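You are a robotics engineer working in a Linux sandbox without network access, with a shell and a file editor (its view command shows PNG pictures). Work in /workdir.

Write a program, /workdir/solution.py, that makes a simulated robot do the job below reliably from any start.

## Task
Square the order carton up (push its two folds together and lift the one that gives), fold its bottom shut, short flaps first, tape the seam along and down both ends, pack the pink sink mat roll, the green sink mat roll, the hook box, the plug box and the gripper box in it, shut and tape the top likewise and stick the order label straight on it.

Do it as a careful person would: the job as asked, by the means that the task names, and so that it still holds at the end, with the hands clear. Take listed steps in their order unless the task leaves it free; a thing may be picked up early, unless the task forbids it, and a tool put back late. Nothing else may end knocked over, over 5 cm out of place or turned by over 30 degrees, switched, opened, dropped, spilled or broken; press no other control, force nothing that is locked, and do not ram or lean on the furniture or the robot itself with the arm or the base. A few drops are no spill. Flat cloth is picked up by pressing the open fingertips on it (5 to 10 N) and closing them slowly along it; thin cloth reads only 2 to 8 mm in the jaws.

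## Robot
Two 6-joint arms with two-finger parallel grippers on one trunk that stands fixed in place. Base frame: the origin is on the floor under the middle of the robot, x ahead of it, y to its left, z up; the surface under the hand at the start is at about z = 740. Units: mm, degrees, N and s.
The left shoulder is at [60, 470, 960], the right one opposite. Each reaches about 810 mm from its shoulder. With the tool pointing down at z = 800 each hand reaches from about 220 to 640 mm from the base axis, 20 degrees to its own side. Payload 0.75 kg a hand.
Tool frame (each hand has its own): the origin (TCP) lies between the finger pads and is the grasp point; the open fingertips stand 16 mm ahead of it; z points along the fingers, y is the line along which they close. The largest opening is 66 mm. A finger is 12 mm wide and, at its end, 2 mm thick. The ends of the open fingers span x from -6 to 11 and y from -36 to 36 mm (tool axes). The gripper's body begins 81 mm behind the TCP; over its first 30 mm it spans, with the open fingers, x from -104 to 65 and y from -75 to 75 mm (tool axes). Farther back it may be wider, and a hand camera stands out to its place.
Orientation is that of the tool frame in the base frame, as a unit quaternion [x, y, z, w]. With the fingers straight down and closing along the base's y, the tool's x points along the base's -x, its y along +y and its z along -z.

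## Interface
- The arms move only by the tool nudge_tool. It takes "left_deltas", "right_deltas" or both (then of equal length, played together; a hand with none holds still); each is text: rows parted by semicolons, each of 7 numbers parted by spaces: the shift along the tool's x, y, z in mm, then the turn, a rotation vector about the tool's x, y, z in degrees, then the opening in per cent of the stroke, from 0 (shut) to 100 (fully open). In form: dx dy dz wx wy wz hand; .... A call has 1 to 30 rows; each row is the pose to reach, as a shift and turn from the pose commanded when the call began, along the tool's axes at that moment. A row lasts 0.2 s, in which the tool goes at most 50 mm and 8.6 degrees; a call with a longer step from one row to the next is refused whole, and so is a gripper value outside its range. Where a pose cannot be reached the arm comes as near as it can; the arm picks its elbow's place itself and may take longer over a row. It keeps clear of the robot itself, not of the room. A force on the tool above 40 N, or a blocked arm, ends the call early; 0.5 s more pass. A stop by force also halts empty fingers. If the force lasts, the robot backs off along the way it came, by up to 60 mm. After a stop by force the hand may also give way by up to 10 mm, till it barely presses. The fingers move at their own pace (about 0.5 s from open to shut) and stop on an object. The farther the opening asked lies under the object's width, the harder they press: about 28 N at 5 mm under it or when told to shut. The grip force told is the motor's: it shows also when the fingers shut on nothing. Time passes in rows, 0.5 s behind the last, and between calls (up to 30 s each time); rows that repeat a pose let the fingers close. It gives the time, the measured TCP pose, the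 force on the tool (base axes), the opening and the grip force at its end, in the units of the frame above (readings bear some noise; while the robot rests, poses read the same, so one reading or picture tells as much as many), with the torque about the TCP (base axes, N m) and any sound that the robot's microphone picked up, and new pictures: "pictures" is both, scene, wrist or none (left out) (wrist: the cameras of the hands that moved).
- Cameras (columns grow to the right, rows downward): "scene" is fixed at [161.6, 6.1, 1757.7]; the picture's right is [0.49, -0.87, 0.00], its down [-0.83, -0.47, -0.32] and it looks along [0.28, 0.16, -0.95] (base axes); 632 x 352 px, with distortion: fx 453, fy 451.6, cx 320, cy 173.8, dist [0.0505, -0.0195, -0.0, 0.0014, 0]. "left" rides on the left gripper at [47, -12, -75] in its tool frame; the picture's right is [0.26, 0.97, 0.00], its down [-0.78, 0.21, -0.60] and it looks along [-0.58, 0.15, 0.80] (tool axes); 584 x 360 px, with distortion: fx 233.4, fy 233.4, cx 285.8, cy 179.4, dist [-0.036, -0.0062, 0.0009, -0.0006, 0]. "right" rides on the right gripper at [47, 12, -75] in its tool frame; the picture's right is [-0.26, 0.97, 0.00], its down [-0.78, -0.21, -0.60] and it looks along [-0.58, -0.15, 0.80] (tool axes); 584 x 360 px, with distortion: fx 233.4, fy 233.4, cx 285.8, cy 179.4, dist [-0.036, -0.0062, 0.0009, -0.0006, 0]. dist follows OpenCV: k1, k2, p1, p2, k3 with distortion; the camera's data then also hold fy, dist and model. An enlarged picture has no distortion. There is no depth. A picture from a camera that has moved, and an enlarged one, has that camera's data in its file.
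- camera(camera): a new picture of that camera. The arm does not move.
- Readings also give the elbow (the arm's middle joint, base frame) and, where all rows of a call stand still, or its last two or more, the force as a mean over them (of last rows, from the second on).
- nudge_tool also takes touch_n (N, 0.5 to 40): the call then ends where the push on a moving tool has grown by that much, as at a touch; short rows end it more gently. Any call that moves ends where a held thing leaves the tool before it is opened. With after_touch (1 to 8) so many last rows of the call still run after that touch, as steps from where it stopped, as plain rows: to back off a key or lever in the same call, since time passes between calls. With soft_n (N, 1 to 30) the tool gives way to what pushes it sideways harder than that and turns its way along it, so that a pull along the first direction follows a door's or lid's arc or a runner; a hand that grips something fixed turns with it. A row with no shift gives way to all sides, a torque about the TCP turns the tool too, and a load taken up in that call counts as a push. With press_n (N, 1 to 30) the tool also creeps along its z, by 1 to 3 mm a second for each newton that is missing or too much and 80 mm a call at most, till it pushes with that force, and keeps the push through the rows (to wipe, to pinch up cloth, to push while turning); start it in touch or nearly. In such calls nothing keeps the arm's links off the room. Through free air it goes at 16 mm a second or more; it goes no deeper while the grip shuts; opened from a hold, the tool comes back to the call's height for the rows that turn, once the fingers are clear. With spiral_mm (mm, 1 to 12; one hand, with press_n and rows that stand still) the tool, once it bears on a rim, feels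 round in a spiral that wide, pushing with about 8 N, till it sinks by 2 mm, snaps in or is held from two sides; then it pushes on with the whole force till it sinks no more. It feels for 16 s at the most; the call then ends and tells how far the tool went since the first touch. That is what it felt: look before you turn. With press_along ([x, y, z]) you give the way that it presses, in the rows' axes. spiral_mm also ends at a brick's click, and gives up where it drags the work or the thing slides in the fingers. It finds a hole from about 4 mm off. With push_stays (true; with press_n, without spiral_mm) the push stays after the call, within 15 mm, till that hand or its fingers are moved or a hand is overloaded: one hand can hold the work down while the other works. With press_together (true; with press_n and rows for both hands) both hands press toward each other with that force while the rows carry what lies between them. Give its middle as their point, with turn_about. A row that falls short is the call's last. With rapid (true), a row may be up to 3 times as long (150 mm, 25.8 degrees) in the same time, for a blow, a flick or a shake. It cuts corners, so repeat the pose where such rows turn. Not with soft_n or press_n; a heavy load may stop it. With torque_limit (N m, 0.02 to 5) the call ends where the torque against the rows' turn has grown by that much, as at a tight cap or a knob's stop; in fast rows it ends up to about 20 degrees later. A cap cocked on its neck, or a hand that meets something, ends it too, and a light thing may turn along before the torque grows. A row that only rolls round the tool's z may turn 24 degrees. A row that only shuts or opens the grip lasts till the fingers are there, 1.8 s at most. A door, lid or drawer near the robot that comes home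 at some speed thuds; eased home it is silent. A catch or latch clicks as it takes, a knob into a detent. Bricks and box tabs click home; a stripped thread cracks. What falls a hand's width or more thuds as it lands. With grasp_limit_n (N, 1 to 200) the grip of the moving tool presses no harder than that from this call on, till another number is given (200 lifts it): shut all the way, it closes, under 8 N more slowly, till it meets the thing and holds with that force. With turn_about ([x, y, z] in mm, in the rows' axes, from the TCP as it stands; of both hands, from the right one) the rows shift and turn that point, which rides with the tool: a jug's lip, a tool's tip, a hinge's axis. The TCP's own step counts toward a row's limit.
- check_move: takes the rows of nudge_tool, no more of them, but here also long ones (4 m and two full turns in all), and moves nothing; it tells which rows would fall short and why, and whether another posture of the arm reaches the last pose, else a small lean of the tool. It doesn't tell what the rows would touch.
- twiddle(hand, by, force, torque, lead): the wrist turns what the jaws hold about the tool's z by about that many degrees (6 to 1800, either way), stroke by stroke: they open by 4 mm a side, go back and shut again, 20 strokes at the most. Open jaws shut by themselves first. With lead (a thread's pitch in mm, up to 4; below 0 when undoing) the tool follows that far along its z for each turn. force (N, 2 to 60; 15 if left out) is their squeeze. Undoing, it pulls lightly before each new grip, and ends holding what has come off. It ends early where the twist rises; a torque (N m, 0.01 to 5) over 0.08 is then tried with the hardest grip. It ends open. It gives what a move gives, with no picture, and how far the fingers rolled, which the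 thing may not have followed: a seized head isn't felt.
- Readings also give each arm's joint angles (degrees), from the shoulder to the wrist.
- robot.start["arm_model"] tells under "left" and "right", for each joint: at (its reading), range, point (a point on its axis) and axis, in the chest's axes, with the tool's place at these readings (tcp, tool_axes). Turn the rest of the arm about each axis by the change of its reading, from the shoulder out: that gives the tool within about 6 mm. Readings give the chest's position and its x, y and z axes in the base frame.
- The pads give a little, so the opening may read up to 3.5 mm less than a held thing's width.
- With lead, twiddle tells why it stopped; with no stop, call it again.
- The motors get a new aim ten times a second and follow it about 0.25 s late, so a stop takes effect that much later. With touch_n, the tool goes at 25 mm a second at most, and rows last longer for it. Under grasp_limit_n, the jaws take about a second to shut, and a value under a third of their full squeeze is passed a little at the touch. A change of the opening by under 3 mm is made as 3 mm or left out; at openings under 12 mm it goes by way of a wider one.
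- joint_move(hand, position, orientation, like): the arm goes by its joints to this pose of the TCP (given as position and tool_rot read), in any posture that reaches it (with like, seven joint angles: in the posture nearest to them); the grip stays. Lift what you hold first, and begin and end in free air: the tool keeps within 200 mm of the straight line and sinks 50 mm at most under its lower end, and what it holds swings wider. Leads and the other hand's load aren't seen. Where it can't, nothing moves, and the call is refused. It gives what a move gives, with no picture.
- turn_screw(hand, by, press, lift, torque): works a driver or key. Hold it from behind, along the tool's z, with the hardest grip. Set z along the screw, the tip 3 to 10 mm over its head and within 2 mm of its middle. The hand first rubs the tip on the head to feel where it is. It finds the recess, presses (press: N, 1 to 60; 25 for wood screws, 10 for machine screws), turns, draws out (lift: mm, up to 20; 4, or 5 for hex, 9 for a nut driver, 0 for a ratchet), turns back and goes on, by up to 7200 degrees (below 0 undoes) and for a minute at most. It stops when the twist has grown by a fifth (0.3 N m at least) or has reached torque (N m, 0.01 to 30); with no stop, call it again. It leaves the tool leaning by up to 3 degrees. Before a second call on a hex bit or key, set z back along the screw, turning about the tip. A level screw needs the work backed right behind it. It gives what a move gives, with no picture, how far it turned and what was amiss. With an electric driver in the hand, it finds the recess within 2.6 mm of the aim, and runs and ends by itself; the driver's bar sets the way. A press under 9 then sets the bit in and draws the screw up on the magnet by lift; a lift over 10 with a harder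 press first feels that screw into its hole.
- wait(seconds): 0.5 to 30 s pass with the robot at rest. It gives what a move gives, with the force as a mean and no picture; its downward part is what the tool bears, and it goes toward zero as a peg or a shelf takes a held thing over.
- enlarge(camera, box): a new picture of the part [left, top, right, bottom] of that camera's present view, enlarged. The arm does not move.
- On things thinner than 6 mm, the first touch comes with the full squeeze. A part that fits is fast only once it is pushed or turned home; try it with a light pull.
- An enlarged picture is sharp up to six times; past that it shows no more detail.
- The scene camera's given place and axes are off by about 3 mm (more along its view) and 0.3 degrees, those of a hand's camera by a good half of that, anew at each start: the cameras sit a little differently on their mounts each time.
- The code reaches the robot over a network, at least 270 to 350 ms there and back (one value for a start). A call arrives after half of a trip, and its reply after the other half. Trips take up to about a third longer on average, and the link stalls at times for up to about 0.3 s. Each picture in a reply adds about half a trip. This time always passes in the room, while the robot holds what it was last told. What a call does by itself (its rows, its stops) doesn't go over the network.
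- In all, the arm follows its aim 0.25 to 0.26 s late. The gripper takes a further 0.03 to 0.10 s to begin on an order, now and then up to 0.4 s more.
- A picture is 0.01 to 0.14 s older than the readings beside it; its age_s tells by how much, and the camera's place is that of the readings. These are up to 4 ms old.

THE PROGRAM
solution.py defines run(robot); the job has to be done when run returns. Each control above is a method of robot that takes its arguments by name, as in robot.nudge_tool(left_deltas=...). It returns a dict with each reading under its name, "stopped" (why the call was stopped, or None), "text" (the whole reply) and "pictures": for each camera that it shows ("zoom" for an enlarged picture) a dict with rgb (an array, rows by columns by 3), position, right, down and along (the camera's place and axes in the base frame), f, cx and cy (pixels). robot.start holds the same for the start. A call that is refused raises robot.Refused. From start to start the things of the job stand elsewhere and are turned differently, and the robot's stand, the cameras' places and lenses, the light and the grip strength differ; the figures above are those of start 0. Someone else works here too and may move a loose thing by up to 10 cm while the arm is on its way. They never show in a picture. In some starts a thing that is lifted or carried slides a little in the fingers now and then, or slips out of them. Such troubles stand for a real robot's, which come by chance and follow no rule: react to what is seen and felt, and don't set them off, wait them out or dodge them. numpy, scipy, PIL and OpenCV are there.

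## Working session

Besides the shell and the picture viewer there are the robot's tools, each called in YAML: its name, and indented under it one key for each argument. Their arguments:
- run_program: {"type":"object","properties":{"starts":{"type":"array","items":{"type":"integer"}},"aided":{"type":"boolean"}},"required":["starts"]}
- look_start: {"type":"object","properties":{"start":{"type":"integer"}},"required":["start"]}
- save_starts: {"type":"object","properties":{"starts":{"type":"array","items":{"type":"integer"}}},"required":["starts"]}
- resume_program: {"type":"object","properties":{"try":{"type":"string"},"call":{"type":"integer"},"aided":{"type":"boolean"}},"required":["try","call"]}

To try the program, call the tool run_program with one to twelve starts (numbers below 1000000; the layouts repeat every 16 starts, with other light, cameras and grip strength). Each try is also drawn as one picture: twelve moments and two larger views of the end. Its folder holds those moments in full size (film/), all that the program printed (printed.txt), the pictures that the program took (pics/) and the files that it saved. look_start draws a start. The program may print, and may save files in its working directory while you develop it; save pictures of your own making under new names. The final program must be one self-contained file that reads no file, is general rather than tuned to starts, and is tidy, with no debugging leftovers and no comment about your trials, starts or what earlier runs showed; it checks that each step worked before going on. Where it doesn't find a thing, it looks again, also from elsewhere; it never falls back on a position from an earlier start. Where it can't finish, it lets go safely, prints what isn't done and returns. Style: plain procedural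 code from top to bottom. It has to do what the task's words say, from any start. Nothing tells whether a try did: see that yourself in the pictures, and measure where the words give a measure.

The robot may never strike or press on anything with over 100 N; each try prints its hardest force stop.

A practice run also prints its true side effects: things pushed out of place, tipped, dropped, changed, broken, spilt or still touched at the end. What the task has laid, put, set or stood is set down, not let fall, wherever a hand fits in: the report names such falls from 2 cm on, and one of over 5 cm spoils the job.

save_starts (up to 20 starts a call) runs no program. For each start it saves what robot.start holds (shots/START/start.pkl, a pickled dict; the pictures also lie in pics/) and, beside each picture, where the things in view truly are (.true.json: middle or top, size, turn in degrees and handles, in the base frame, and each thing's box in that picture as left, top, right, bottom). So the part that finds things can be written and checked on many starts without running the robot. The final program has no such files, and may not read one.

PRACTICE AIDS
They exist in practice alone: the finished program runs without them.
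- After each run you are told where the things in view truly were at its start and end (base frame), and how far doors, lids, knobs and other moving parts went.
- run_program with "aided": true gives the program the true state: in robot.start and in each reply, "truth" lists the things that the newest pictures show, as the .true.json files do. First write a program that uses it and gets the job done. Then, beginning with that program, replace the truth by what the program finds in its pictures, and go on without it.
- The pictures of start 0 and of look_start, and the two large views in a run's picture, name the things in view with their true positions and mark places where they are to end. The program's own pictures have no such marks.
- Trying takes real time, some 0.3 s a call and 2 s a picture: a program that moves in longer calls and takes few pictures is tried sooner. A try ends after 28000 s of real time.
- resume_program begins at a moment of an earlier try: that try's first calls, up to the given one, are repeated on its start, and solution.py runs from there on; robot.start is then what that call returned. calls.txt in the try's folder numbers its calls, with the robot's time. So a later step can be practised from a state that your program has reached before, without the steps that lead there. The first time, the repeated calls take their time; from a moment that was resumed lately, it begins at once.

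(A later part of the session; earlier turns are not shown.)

View /workdir/pics/m.png

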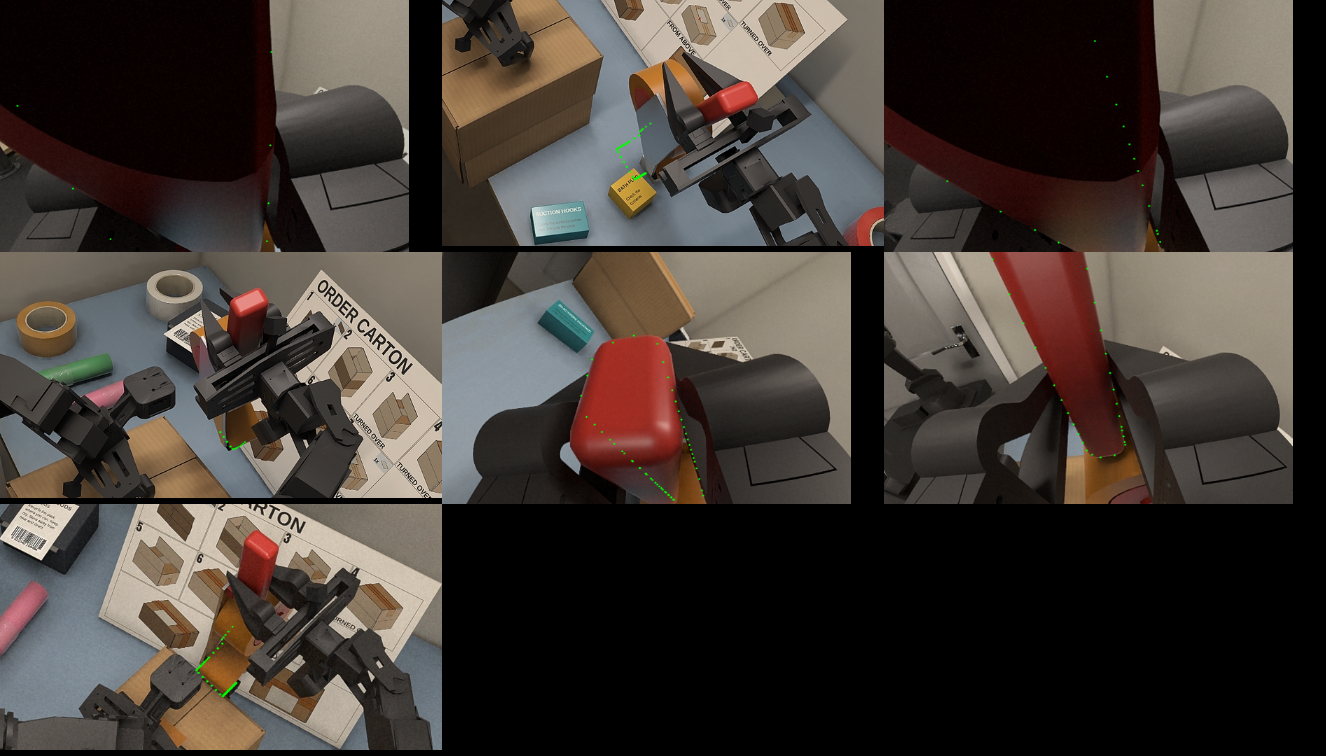

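```bash
cd /workdir && ls && wc -l dev/*.py
```

```text
__pycache__
b.sh
c.sh
dev
dev_087
dev_090
dev_092
dry.sh
final_093.py
last.sh
mk.py
mont.py
pics
runs
shots
solution.py
start0
sum.sh
t.sh
    83 dev/aid.py
    25 dev/base0.py
    56 dev/cal1.py
    37 dev/cal2.py
    13 dev/cal3.py
     5 dev/cal4.py
    16 dev/cal5.py
    84 dev/calib.py
    82 dev/carton.py
   170 dev/close.py
   332 dev/core.py
    36 dev/design.py
   107 dev/dry.py
    17 dev/e1.py
    24 dev/e10.py
    17 dev/e11.py
    15 dev/e12.py
    15 dev/e13.py
    17 dev/e14.py
    14 dev/e15.py
    23 dev/e16.py
    17 dev/e17.py
    22 dev/e18.py
    22 dev/e19.py
    26 dev/e2.py
     3 dev/e20.py
    16 dev/e21.py
     3 dev/e22.py
    12 dev/e23.py
    16 dev/e24.py
    11 dev/e25.py
     9 dev/e26.py
    17 dev/e27.py
     9 dev/e28.py
     7 dev/e29.py
    10 dev/e3.py
    24 dev/e30.py
     7 dev/e31.py
     3 dev/e32.py
    35 dev/e33.py
     3 dev/e34.py
     3 dev/e35.py
     6 dev/e36.py
     3 dev/e37.py
    24 dev/e38.py
     3 dev/e39.py
    30 dev/e4.py
     3 dev/e40.py
    16 dev/e41.py
    15 dev/e42.py
     3 dev/e43.py
     5 dev/e44.py
     5 dev/e45.py
    22 dev/e46.py
    23 dev/e5.py
    21 dev/e6.py
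    34 dev/e7.py
    19 dev/e8.py
    18 dev/e9.py
    20 dev/f1.py
    39 dev/final.py
    34 dev/fit1.py
    43 dev/fit2.py
    20 dev/fit3.py
    10 dev/flap.py
     3 dev/full.py
    27 dev/gun.py
     5 dev/head.py
    16 dev/kin.py
   100 dev/label.py
   202 dev/lib.py
    43 dev/main.py
    57 dev/model.py
    32 dev/off.py
   213 dev/open_up.py
    25 dev/ortho.py
   168 dev/pack.py
    20 dev/pnp.py
   228 dev/see.py
    52 dev/shut.py
   396 dev/tape.py
   269 dev/tape_near.py
   199 dev/tape_old.py
   111 dev/things.py
     7 dev/v1.py
    11 dev/v2.py
     6 dev/v3.py
    13 dev/v4.py
    23 dev/v5.py
    21 dev/v6.py
    11 dev/v7.py
    15 dev/walls.py
  4152 total
```

```bash
cd /workdir && cat dev/tape.py
```

```text
# ---------------------------------------------------------------- taping

# The gun's axes: from the handle to the roller, from the roller to the blade, and up as it lies.
HELD = turn(Y, -10) @ np.diag([-1.0, 1, -1])
GUN_GRIP, GUN_MASS = A(-195, 33, -11), A(-120, 45, 0)
ROLLER = -HELD @ GUN_GRIP


def gun_in_hand(seat):
    """The gun's roller and axes in the tool frame; `seat` is how far it has slid, swivelled and pried the jaws."""
    turned = turn(Z, seat[4]) @ turn(Y, seat[3])
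    return seat[:3] + turned @ ROLLER, turned @ HELD


def gun_pose(roller, axes, *opening):
    R = axes @ (turn(Y, S['seat'][3]) @ HELD).T
    return (A(roller) - R @ gun_in_hand(S['seat'])[0], R, *opening)


def roller():
    p, R = pose('right')
    return p + R @ gun_in_hand(S['seat'])[0]


def gun_solids(seat, p, R):
    """The rounded handle as two blocks, and the tape on its roll, on its way to the roller and on the roller."""
    offset, held = gun_in_hand(seat)
    centre, axes = p + R @ offset, R @ held
    return ([solid(centre + axes @ GUN_HANDLE, axes, 126, *size) for size in ((22, 24), (16, 30))]
            + drum(centre + axes @ (GUN_HUB * A(1, 1, 0)), axes, 108, 48)
            + [solid(centre + axes @ A(-34, 39, 0), axes @ turn(Z, -62), 100, 1, 48)] + drum(centre, axes, 25, 48))


def holds_gun():
    return 17 < width('right') < 40


def see_grasp():
    """Measure with the hand's own camera how the gun sits in the fingers; it shifts there a little at every push."""
    require(holds_gun(), 'the tape gun slipped from the fingers')
    p, R = pose('right')
    cams = [{**view('right'), 'hiding': []}]
    fits = [fit(lambda x: (gun_solids(x, p, R)[:2], cams), S['grasp'] + A(0, 0, out, swivel, 0), (12, 2, 15, 10, 6),
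                tinted(3, 13, 0.3, bright=0.06), spans=(40, 25, 15, 8, 4)[first:], spacing=2)
            for out, swivel, first in ((0, 0, 3), (0, 0, 0), (30, 0, 0), (0, -20, 0), (0, 20, 0))]
    grasp, found = max(fits, key=lambda f: share(f[1]) - norm(f[0] - S['grasp']) / 300)
    if share(found) > 0.45:
        S['grasp'] = grasp
    S['seat'] = S['grasp'] + S['gun offset']
    T('note', 'grasp', f1(grasp), i0(found[0]), GUN(cams))


def follow_carton(cams):
    """Take up the shut carton's new place, if these pictures clearly show it elsewhere."""
    known, rest = S['carton'][:3], S['carton'][3:]
    fits = [fit(lambda x: (standing(*x, *rest), cams), known + A(dx, 0, 0), (12, 8, 3), CARDBOARD,
                spans=(40, 25, 15, 8, 4), spacing=8) for dx in (0, -40)]
    seen, found = max(fits, key=lambda f: share(f[1]))
    if share(found) > 0.5 and norm(seen - known) > 7:
        T('note', 'carton slid', f1(seen - known), i0(found))
        S['carton'], S['panels'] = np.r_[seen, rest], standing(*seen, *rest)


def see_gun():
    """Measure the grasp and, with the other cameras, how far the gun is off it and whether the carton has slid."""
    def tint(rgb):
        return tinted(29, 11, 0.58)(rgb) | THINGS['tape gun'][0](rgb)

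    see_grasp()
    p, R = pose('right')
    shots = view('scene', (roller() + p) / 2, 150), view('left')
    if norm(roller() - on_seam(100, 0, 0)) < 100:
        follow_carton([{**cam, 'hiding': cam['hiding'] + gun_solids(S['seat'], p, R)} for cam in shots])
    cams = [{**cam, 'hiding': cam['hiding'] + S['panels']} for cam in shots]
    offset, found = fit(lambda x: (gun_solids(S['grasp'] + x, p, R), cams), S['gun offset'], (3, 2, 3, 1, 2), tint,
                        spans=(25, 15, 8, 4), spacing=5)
    T('note', 'offset', f1(offset), i0(found), GUN(cams))
    if share(found) > 0.25:
        S['gun offset'] = np.clip(offset, *np.outer((-1, 1), (10, 8, 10, 3, 4)))
    S['seat'] = S['grasp'] + S['gun offset']


def gun_rolled(place, angle, *opening):
    """The gun rolled up from its place by this angle, with its nose on the table."""
    roller = A(*place[:2], 0) - turn(Z, place[2]) @ GUN_HUB - angle / 2 * X
    roller[2] = TABLE + 12 * sin(angle) + 29 * cos(angle)
    yaw = np.interp(angle, (10, 82), (wrap(place[2]), -20))
    held = gun_pose(roller, turn(Z, yaw) @ turn(A(cos(25), sin(25), 0), angle), *opening)
    return up(held, max(0, TABLE + 17 - held[0][2]))


def gun_upright(lean, e=X):
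    t = np.cross(Z, e)
    return turn(t, -lean) @ np.column_stack([-Z, e, -t])


GUN_AWAY = A(480, -260, 920), gun_upright(10)
GUN_ROLL = (8, 20, 35, 50, 66, 82)


def roll_gun(place, angles):
    """Roll the gun up or down about its nose, since it would swivel in the fingers if carried flat."""
    for angle in angles:
        weight = -4.5 * Z * min(1, 0.6 + angle / 150) * (angle > 0)
        S['loads']['right']['gun'] = weight, HELD @ (GUN_MASS - GUN_GRIP) * min(1, angle / 62)
        if holds_gun():
            go('right', gun_rolled(place, angle), step=10, deg=4, give=0)
            T('gun roll', angle, hands='right')


def release_gun():
    S['loads']['right'].clear()
    grip('right', 90)
    go('right', up(at('right'), 130), step=15, give=0)


def grasp_gun():
    """Close the fingers on the handle of the lying gun; gives the gun's place."""
    S['grasp'], S['gun offset'], S['seat'] = np.zeros((3, 5))
    for _ in range(3):
        place = hover('tape gun', 'right', lambda place, rise: up(gun_rolled(place, 0, 90), rise + 10))
        go('right', gun_rolled(place, 0), step=10, fix=1)
        grip('right', 0)
        T('gun')
        if holds_gun():
            return place
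        release_gun()
        park('right')
    raise Trouble('the tape gun was missed')


def sits_well():
    along, _, out, swivel, _ = S['grasp']
    return along > -32 and out < 13 and abs(swivel - 6) < 13


def take_gun():
    """Lift the gun, anew if it slips or does not sit well, and bring it above the far wall."""
    for last in (False, False, False, True):
        place = grasp_gun()
        if S['gun drift'] is not None:
            S['gun home'], S['gun drift'] = place + S['gun drift'], None
        roll_gun(place, GUN_ROLL)
        if holds_gun():
            go('right', up(gun_rolled(place, GUN_ROLL[-1]), 70), gun_pose(*GUN_AWAY), step=20, deg=5)
        T('gun up')
        if not holds_gun():
            release_gun()
            park('right')
            continue
        see_gun()
        if sits_well() or last:
            break
        put_gun_back()
    S['shift'] = np.zeros(3)
    see_grasp()
    go('right', gun_at(152, -160, 30, 16), gun_at(152, 0, 30, 16), step=20, fix=1)
    see_gun()


def put_gun_back():
    """Lay the gun down where it was taken from, and slide it there if it has ended elsewhere."""
    home = S['gun home']
    go('right', gun_pose(*GUN_AWAY), up(gun_rolled(home, GUN_ROLL[-1]), 70), step=20, deg=5)
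    if holds_gun():
        see_grasp()
        go('right', up(gun_rolled(home, GUN_ROLL[-1]), 20), step=20, deg=5, fix=1)
        roll_gun(home, (*GUN_ROLL[::-1], 0))
    T('gun down')
    for last in (False, False, True):
        release_gun()
        place = recognise('tape gun', view('right'), home)
        drift = home - (find('tape gun', 'right') if place is None else place)
        S['gun drift'] = A(*drift[:2], wrap(drift[2]))
        T('note', 'drift', f1(S['gun drift']))
        if norm(S['gun drift'] * A(1, 1, 1.5)) < 20 or last:
            break
        grasp_gun()
        go('right', gun_rolled(home, 0), step=8, deg=3, give=10, fix=1)
    park('right')


def on_seam(x, y, z):
    """A point given from the middle of the shut carton's upper side."""
    C, e, t = place()
    return C + x * e + y * t + (z + 6) * Z


def gun_at(x, y, z, lean):
    """The pose with the roller at this point. At the wall the gun is set a little askew, against its swivelling."""
    for skew in range(5 if z < 0 else 0, -13, -1):
        p, R = gun_pose(on_seam(x, y, z), gun_upright(lean, turn(Z, skew) @ place()[1]))
        if arm('right', p, R)[0][1] < 63 and reach('right', p, R) < 565:
            break
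    return p, R


def roll(x, y, z, lean, press=(0, 0, 0), step=6):
    """Take the roller to a point, pressing so that this force comes back; what it is off by shifts the next aim."""
    require(holds_gun(), 'the tape gun slipped from the fingers')
    bear('right', press, ROLLER)
    p, R = gun_at(x, y, z, lean)
    go('right', (p + S['shift'], R), step=step, deg=4, give=0)
    error = on_seam(x, y, z) - roller()
    S['shift'] = limited(S['shift'] + error, 20)
    if norm(press):
        facing = unit(press)
        S['shift'] += (np.clip(-error[2], -8, 8) * facing[2] - S['shift'] @ facing) * facing
    T('roll', x, z, round(norm(press)), i0(-error @ turn(Z, S['carton'][2])), i0(S['shift']), TWIST(), *RL(), hands='right')
    return norm(error)


def rips():
    """How often tape was heard to come off the roll since last asked."""
    count = S['heard'].count('rip')
    S['heard'].clear()
    return count


def face_wall(y, z):
    """Bring the roller before the far wall at this height; take the gun anew if it no longer sits well."""
    for last in (False, True):
        if roller()[2] > on_seam(0, 0, 0)[2]:
            go('right', gun_at(154, 0, 0, 12), step=12)
        roll(147, y, z, 7, step=10)
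        see_gun()
        if sits_well() or last:
            break
        go('right', gun_at(154, 0, 0, 12), gun_at(152, 0, 30, 16), gun_at(152, -160, 30, 16), step=15)
        put_gun_back()
        take_gun()


def tape_wall():
    """Push the roller against the far wall at three heights, deeper and deeper till tape is heard to come off.

    On the upright carton the lowest push stays above the end of the bottom's strip.
    """
    for z in (-44 if S['upright'] else -50, -28, -11):
        for depth, y in ((15, -3), (20, -7), (23, 2), (26, -3)):
            face_wall(y, z)
            for x in (145, 141):
                roll(x, y, z, 7)
            rips()
            roll(136 - depth, y, z, 7, 3.5 * place()[1], step=30)
            roll(145, y, z, 7, step=10)
            see_grasp()
            if rips():
                break


def tape_seam(stops):
    """Roll along the seam from stop to stop; go over a stretch again where no tape came off."""
    for start, x in zip(stops, stops[1:]):
        for y in (0, 0, 7, -7):
            rips()
            if roll(x, y, 14, 2, press=6.5 * Z, step=8) < 22 and rips():
                break
            roll(x, y, 28, 2)
            roll(start, y, 26, 2)
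            see_gun()
            roll(start, y, 22, 2)
            roll(start, y, 14, 2, press=6.5 * Z)
        else:
            raise Trouble('the tape does not take on the seam')


def press_down(flat, newtons):
    """Hold the carton down with the left hand's fingertips."""
    go('left', up(flat, 30), step=15, fix=1)
    go('left', up(flat, 4), step=10, give=0)
    bear('left', newtons * Z, 16 * Z)
    go('left', flat, step=10, give=0)


def tape_half():
    """Roll the tape up the far wall and along the seam past its middle, and tear it off."""
    _, e, _ = place()
    tape_wall()
    for x, z in ((143, 12), (128, 23)):
        roll(x, 0, z, 5)
    see_gun()
    for x, z in ((114, 23), (102, 21)):
        roll(x, 0, z, 2)
    roll(101, 0, 14, 2, press=7 * Z)
    tape_seam((101, 72))
    bear('left')
    go('left', up(at('left'), 5), step=5, give=0)
    go('left', shifted(at('left'), A(-10, 10, 30, 0, 0, 0)), step=15)
    press_down(tip(on_seam(10, 64, 0), turn(e, -45) @ frame(-Z, -e), 0), 10)
    T('hold')
    tape_seam((72, 38, 5, -28))
    for x, y, z in ((-32, 0, 45), (-45, -15, 130)):
        roll(x, y, z, 8, step=10)
    bear('left')
    go('left', up(at('left'), 60), step=15, give=0)
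    park('left')


def tape_shows(cam, spots):
    """At each (x, z) on the seam: how much redder it is there than to either side; glare counts too."""
    across = np.r_[-44:-31, -15:16, 32:45]
    colours = sample(cam['rgb'], project(cam, [[on_seam(x, y, z) for y in across] for x, z in spots]))
    board = np.median(np.hstack([colours[:, :13], colours[:, -13:]]), 1)
    more = (np.median(colours[:, 13:-13], 1) - board) / board[:, :1]
    return np.maximum(more[:, 0] - more[:, 1], more.min(1) / 2)


def taped(depth):
    """Whether tape shows on the seam's near half, and whether on its far half and this far down the far wall."""
    look([90] * 4)
    cam = view('scene', on_seam(0, 0, 0), 150)
    near, far = (tape_shows(cam, [(end * x, 0) for x in range(10, 111, 20)]) for end in (-1, 1))
    stand = on_seam(207, -76, 33), turn(Z, S['carton'][2]) @ frame(A(0.46, 0.53, -0.71), A(0.87, -0.4, 0.27)), 100
    go('right', *swing('right', up(stand, 70)), stand, step=40, hold=1)
    cam = view('right')
    go('right', up(stand, 70))
    park('right')
    error, _ = fit(lambda x: (S['panels'], [moved(cam, x, cam['position'])]), np.zeros(6), (3, 3, 3, 1, 1, 1),
                   CARDBOARD, spans=(20, 10, 5, 3), spacing=6)
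    cam = moved(cam, error, cam['position'])
    WALL(cam, on_seam(LENGTH / 2 + BOARD, 0, 0), place()[2])
    wall = tape_shows(cam, [(LENGTH / 2 + BOARD, z) for z in np.arange(-depth, -10, 0.7)])
    wall = np.convolve(wall, np.ones(3) / 3, 'valid')
    T('note', 'tape', i0(100 * near), i0(100 * far), i0(100 * wall[::6]), round(wall.min() / np.median(wall), 2))
    return near.min() > 0.04, far.min() > 0.04 and wall.min() > max(0.04, 0.6 * np.median(wall))


def turn_carton(goal):
    """Turn the shut carton to this yaw, stroke by stroke, with two opposite corners between the open fingers."""
    def home(yaw):
        return A(*spot()[:2], hinge_height() + 6) + (0 if S['upright'] else 24 * abs(sin(yaw))) * X - 10 * X

    def stroke(corner):
        """How far the left hand can take this corner round."""
        bearing = wrap(yaw + np.degrees(np.arctan2(corner[1] * WIDTH, corner[0] * LENGTH)))
        return round(np.clip(goal - yaw, 28 - bearing, 145 - bearing)) * (28 <= bearing <= 160), bearing

    def cage(more, off=0, high=0):
        M, centre, out = turn(Z, yaw + more), home(yaw + more) + (start - home(yaw)) * (1 - more / by), {}
        for h, side in SIDE.items():
            outward, way = side * M @ unit(corner), unit(A(0.25, -0.35 * side, -0.9))
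            point = centre + side * M @ (corner * A(LENGTH / 2 + BOARD, WIDTH / 2 + BOARD, 0)) + (off - 13) * outward
            out[h] = tip(point + 33 * way + high * Z, frame(way, outward), 100)
        return out

    def carry(*cages, **how):
        move(**{h: [c[h] for c in cages] for h in HANDS}, **how)

    slack = 3
    for tolerance in (4, 4, 4, 4, 6, 8, 10):
        start, yaw = on_seam(0, 0, 0), S['carton'][2]
        if abs(goal - yaw) < tolerance:
            S['carton'][2] = wrap(yaw, 180)
            return place()
        corner = max(A([1, 1, 0], [-1, 1, 0], [-1, -1, 0], [1, -1, 0]), key=lambda c: (abs(stroke(c)[0]), stroke(c)[1]))
        by = stroke(corner)[0]
        move(step=45, **{h: swing(h, w) for h, w in cage(0, 41, 72).items()})
        carry(cage(0, 41), step=20, fix=1)
        carry(cage(0), step=8, give=0)
        T('caged', pic=True)
        angles = np.linspace(0, by + slack * np.sign(by), abs(by) // 8 + 2)[1:]
        carry(*map(cage, angles), cage(by), step=10, deg=4, give=0)
        T('spun', pic=True)
        carry(cage(by, 41), cage(by, 41, 72), step=15, give=0)
        park(*HANDS)
        S['carton'][:3] = *(home(yaw + by) + 10 * X)[:2], yaw + by
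        look([90] * 4)
        slack = np.clip(slack + 0.7 * (yaw + by - S['carton'][2]) * np.sign(by), 0, 14)
    raise Trouble('the carton does not turn')


def tape():
    """Tape the seam and both ends in two overlapping strips; the left hand is holding the flaps down."""
    for depth in (52, 52, 52, 52, 34, 34, 34, 34):
        try:
            take_gun()
            tape_half()
        except Trouble:
            if holds_gun():
                raise
            release_gun()
            park('right')
            continue
        put_gun_back()
        near, far = taped(depth)
        if near and far:
            turn_carton(0)
            return
        _, e, _ = turn_carton(165 if far else -15)
        flat = tip(on_seam(15, 0, 0), frame(sin(30) * e - cos(30) * Z, -e), 100)
        go('left', *swing('left', up(flat, 60)), step=45)
        press_down(flat, 15)
    raise Trouble('the tape does not cover the seam and both ends')
```

```bash
cd /workdir && cat dev/core.py
```

```text
import contextlib
import re

import cv2
import numpy as np
from scipy.spatial.transform import Rotation

X, Y, Z = np.eye(3)
HANDS = ('left', 'right')
SIDE = {'left': 1, 'right': -1}
S = {}  # the robot, its latest reply, what each hand was told and what is known of the carton


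class Trouble(Exception):
    """A step did not work."""


def require(condition, trouble):
    if not condition:
        raise Trouble(trouble)


# ---------------------------------------------------------------- geometry

def A(*v):
    return np.array(v[0] if len(v) == 1 else v, float)


def norm(v):
    return float(np.linalg.norm(v))


def unit(v):
    return A(v) / norm(v)


def sin(deg):
    return np.sin(np.radians(deg))


def cos(deg):
    return np.cos(np.radians(deg))


def spin(vector):
    return Rotation.from_rotvec(np.radians(vector)).as_matrix()


def turn(axis, deg):
    return spin(unit(axis) * deg)


def rotvec(R):
    return np.degrees(Rotation.from_matrix(R).as_rotvec())


def frame(z, x):
    """Tool axes with the fingers along z and the camera side towards x."""
    z = unit(z)
    x = unit(A(x) - (A(x) @ z) * z)
    return np.column_stack([x, np.cross(z, x), z])


def between(a, b, t):
    return a[0] + (b[0] - a[0]) * t, a[1] @ spin(rotvec(a[1].T @ b[1]) * t)


def apart(a, b):
    """Shift and turn from pose b to pose a, in base axes."""
    return np.r_[a[0] - b[0], rotvec(a[1] @ b[1].T)]


def shifted(p, d):
    return p[0] + d[:3], spin(d[3:]) @ p[1]


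def wrap(deg, period=360):
    return (deg + period / 2) % period - period / 2


def limited(v, most):
    return v * min(1, most / max(norm(v), 1e-9))


# ---------------------------------------------------------------- the arms

# Degrees of sag per metre of lever (elbow, wrist, TCP) and of friction, for each joint.
SAG = A([[0, 0, 0], [3.0, -1.0, 1.0], [0, 3.7, 0.2], [0, 0, 1.5], [0, 0, 2.0], [0, 0, 0]])
SAG_AT_REST = A(0, -0.7, 0.6, 0, 0, 0)
FRICTION = A(0.27, 0.58, 0.52, 0.28, 0.19, 0.37)
YIELD = A(1.1, 0.24, 0.33, 0.75, 1.5, 5.0)  # degrees per N m
MOST_LEAD = 57  # an arm that trails its command by much more counts as blocked
UPPER_ARM, FOREARM, WRIST = 305.9, 300.0, 199.7


def reach(hand, p, R):
    """How far the wrist stands from the shoulder."""
    return norm(p - WRIST * R[:, 2] - S['shoulder'][hand])


def arm(hand, p, R):
    """Joint angles, joint axes and points on these axes for a tool pose."""
    shoulder, wrist = S['shoulder'][hand], p - WRIST * R[:, 2]
    v = wrist - shoulder
    d = min(norm(v), UPPER_ARM + FOREARM - 1)
    waist = np.arctan2(v[1], v[0])
    out, side = A(np.cos(waist), np.sin(waist), 0), A(-np.sin(waist), np.cos(waist), 0)
    upper = np.arctan2(v @ out, v[2]) - np.arccos((UPPER_ARM ** 2 + d * d - FOREARM ** 2) / (2 * UPPER_ARM * d))
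    elbow = shoulder + UPPER_ARM * (np.sin(upper) * out + np.cos(upper) * Z)
    fore = unit(wrist - elbow)
    F = np.column_stack([np.cross(side, fore), side, fore])
    M = F.T @ R
    roll, pitch = np.arctan2(M[1, 2], M[0, 2]), np.arccos(np.clip(M[2, 2], -1, 1))
    q = np.degrees([waist, upper, np.arctan2(fore @ out, fore[2]) - upper, roll, pitch, np.arctan2(M[2, 1], -M[2, 0])])
    axes = A(Z, side, side, fore, F @ A(-np.sin(roll), np.cos(roll), 0), R[:, 2])
    return q, axes, A(shoulder, shoulder, elbow, wrist, wrist, wrist)


def tool_at(hand, q):
    upper = turn(Z, q[0]) @ turn(Y, q[1])
    fore = upper @ turn(Y, q[2])
    R = fore @ turn(Z, q[3]) @ turn(Y, q[4]) @ turn(Z, q[5])
    return S['shoulder'][hand] + UPPER_ARM * upper[:, 2] + FOREARM * fore[:, 2] + WRIST * R[:, 2], R


def sway(hand, p, R):
    """The tool's shift and turn for one degree of each joint."""
    _, axes, points = arm(hand, p, R)
    return np.vstack([np.radians(np.cross(axes, p - points)).T, axes.T])


def lead(hand, p, R, heading):
    """How far the command has to lie off a pose to make up for sag, friction, joint errors and loads."""
    _, axes, points = arm(hand, p, R)
    levers = A([[np.cross(m - o, Z) @ a for m in (points[2], points[3], p)] for a, o in zip(axes, points)])
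    dq = (SAG * levers).sum(1) / 1000 + SAG_AT_REST + FRICTION * heading - S['errors'][hand][:6]
    for push, point in S['loads'][hand].values():
        dq -= YIELD * (np.cross(p + R @ point - points, push) * axes).sum(1) / 1000
    return sway(hand, p, R) @ dq


def reading(hand):
    return A(S['reply'][hand + '_position']), Rotation.from_quat(S['reply'][hand + '_tool_rot']).as_matrix()


def pose(hand):
    """Where the tool truly is."""
    read = reading(hand)
    return shifted(read, sway(hand, *read) @ S['errors'][hand][:6])


def width(hand):
    return S['reply'][hand + '_gripper_width']


def at(hand, *opening):
    return (*S['aim'][hand], *opening)


def miss(hand):
    return pose(hand)[0] - S['aim'][hand][0]


def begin(robot):
    S.update({'robot': robot, 'reply': robot.start, 'heard': [], 'upright': False, 'gun drift': np.zeros(3)})
    S['shoulder'] = {h: A(robot.start['chest position']) + A(robot.start['arm_model'][h]['point'][1]) for h in HANDS}
    S['errors'] = {'scene': np.zeros(6), 'left': np.zeros(12), 'right': np.zeros(12)}
    S['lens'] = robot.start['pictures']['scene']
    S['aim'] = {h: pose(h) for h in HANDS}
    S['told'] = {h: reading(h) for h in HANDS}
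    S['opening'] = {h: 100 for h in HANDS}
    S['loads'] = {h: {} for h in HANDS}
    for key in ('heading', 'trim', 'push'):
        S[key] = {h: np.zeros(6) for h in HANDS}


def reachable(hand, p, R, near):
    """Joint angles for the pose, on from the ones given, that keep clear of the joints' stops."""
    q = near + wrap(arm(hand, p, R)[0] - near)
    return np.clip(q, (-170, -100, 12, -166, 0, -170), (170, 68.5, 174, 166, 123, 170))


def strain(hand, p, R):
    """A measure of how awkward a pose is for the arm."""
    q = arm(hand, p, R)[0]
    over = A(q[1] - 64, abs(q[3]) - 70, 25 - q[4], abs(q[5]) - 155, reach(hand, p, R) - 580)
    return np.maximum(over, 0).sum() + abs(q[5]) / 40


def shortfall(hand, p, R):
    """How far the arm stays short of a pose."""
    return norm(apart(tool_at(hand, reachable(hand, p, R, np.zeros(6))), (p, R)))


def curve(hand, a, b):
    """The way from pose a to pose b; the wrist rolls the long way round where its stop is in the way."""
    rolls = np.unwrap([arm(hand, *between(a, b, t))[0][5] for t in np.linspace(0, 1, 9)], period=360)
    extra = wrap(rolls[-1]) - rolls[-1]
    return lambda t: (between(a, b, t)[0], between(a, b, t)[1] @ turn(Z, extra * t))


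def path_rows(ways, step, deg):
    """Cut the hands' ways into rows; all hands pass their waypoints together."""
    rows = {h: [] for h in ways}
    last, opening = {h: S['aim'][h] for h in ways}, dict(S['opening'])
    for k in range(max(map(len, ways.values()))):
        goal = {h: way[min(k, len(way) - 1)] for h, way in ways.items()}
        curves = {h: curve(h, last[h], goal[h]) for h in ways}
        gaps = [10 * apart(c(0.1), c(0)) for c in curves.values()]
        count = int(max(1, *[np.ceil(max(norm(g[:3]) / step, norm(g[3:]) / deg) - 1e-6) for g in gaps]))
        for h in ways:
            opening[h] = goal[h][2] if len(goal[h]) > 2 else opening[h]
            rows[h] += [(*curves[h]((i + 1) / count), opening[h]) for i in range(count)]
        last = goal
    return rows


def send(rows, options, restore=True):
    """Send commanded poses, 30 rows a call. Tells why the arms stopped, if they did.

    A stop leaves both arms where they are, so an arm that was only holding on is given its command again.
    """
    fine = {h: [] for h in rows}
    last = {h: S['told'][h] for h in rows}
    for k in range(len(next(iter(rows.values())))):
        gaps = [apart(rows[h][k], last[h]) for h in rows]
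        count = int(max(1, *[np.ceil(max(norm(g[:3]) / 48, norm(g[3:]) / 8.4)) for g in gaps]))
        for h in rows:
            fine[h] += [(*between(last[h], rows[h][k], (i + 1) / count), rows[h][k][2]) for i in range(count)]
            last[h] = rows[h][k]
    for first in range(0, len(next(iter(fine.values()))), 30):
        call = dict(options)
        for h in rows:
            p0, R0 = S['told'][h]
            part = fine[h][first:first + 30]
            call[h + '_deltas'] = ';'.join(' '.join('%.3f' % v for v in (*(R0.T @ (p - p0)), *rotvec(R0.T @ R), g))
                                           for p, R, g in part)
            S['told'][h], S['opening'][h] = part[-1][:2], part[-1][2]
        S['reply'] = S['robot'].nudge_tool(**call)
        S['heard'] += re.findall(r'\b(rip|snap|thud)\b', S['reply']['text'])
        stopped = S['reply']['stopped']
        if stopped:
            holding_on = {h: [(*S['told'][h], S['opening'][h])] for h in HANDS if h not in rows}
            S['told'] = {h: reading(h) for h in HANDS}
            if holding_on and restore:
                send(holding_on, {}, restore=False)
            return stopped
        if 'out of reach' in S['reply']['text']:
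            S['told'].update({h: shifted(pose(h), lead(h, *pose(h), S['heading'][h])) for h in rows})
            return 'out of reach'
    return None


def move(step=30, deg=7, hold=0, give=None, fix=0, free=None, options={}, **ways):
    """Take the hands through their waypoints (position, axes[, opening]).

    In free air (give=None) the error left at the end trims the following commands, and is
    corrected up to `fix` times. In touch, at most `give` mm of it are added as a push.
    """
    rows, told = path_rows(ways, step, deg), {h: [] for h in ways}
    for h in ways:
        if give is None:
            S['push'][h] = np.zeros(6)
        before, joints = arm(h, *pose(h))[0], arm(h, *S['told'][h])[0]
        for p, R, g in rows[h]:
            if reach(h, p, R) > 594:
                print('REACH', h, round(reach(h, p, R)))
            q = arm(h, p, R)[0]
            S['heading'][h] = np.clip(S['heading'][h] + wrap(q - before) / 0.15, -1, 1)
            before = q
            ahead = lead(h, p, R, S['heading'][h]) + S['trim'][h] + S['push'][h]
            joints = reachable(h, *shifted((p, R), ahead * min(1, MOST_LEAD / norm(ahead[:3]))), joints)
            told[h].append((*tool_at(h, joints), g))
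        told[h] += told[h][-1:] * hold
        S['aim'][h] = rows[h][-1][:2]
    stopped = send(told, options)
    for h in ways:
        error = apart(S['aim'][h], pose(h))
        if stopped:
            print('STOP', stopped)
            S['aim'][h], S['push'][h], S['trim'][h] = pose(h), np.zeros(6), np.zeros(6)
        elif give is None:
            if norm(error[:3]) > 15:
                print('MISS', h, np.round(error), np.round(force(h)), S['reply']['text'][:200])
            S['trim'][h] = S['trim'][h] + np.r_[limited(error[:3], 8), limited(error[3:], 2)]
        else:
            if free is not None:
                error[:3] -= (error[:3] @ free) * free
            push = S['push'][h] + error
            S['push'][h] = np.r_[limited(push[:3], give), limited(push[3:], give / 8)]
    off = [h for h in ways if norm(miss(h)) > 2]
    if fix and off and not stopped:
        return move(give=give, fix=fix - 1, free=free, **{h: [at(h)] for h in off})
    return not stopped


def go(hand, *way, **how):
    return move(**{hand: way}, **how)


def swing(hand, goal):
    """Waypoints to a pose along which all joints turn evenly, but the tool does not dip."""
    a, b = arm(hand, *S['aim'][hand])[0], arm(hand, *goal[:2])[0]
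    count = int(norm(b - a) // 7) + 2
    way = [(*tool_at(hand, q), *goal[2:]) for q in np.linspace(a, b, count)]
    return [up(w, max(0, z - w[0][2])) for w, z in zip(way, np.linspace(way[0][0][2], way[-1][0][2], count))][1:]


def grip(hand, opening, **options):
    send({hand: [(*S['told'][hand], opening)] * 2}, options)


def bear(hand, push=(0, 0, 0), point=(0, 0, 0)):
    """Have the following moves stand up to this force on the tool."""
    S['loads'][hand]['touch'] = A(push), A(point)


def wait(seconds):
    S['reply'] = S['robot'].wait(seconds=seconds)


def up(w, dz):
    return (w[0] + dz * Z, *w[1:])


def back(w, d):
    return (w[0] - d * w[1][:, 2], *w[1:])


def tip(point, R, *opening):
    """The pose that has the middle between the fingertips at this point."""
    return (A(point) - 16 * R[:, 2], R, *opening)
```

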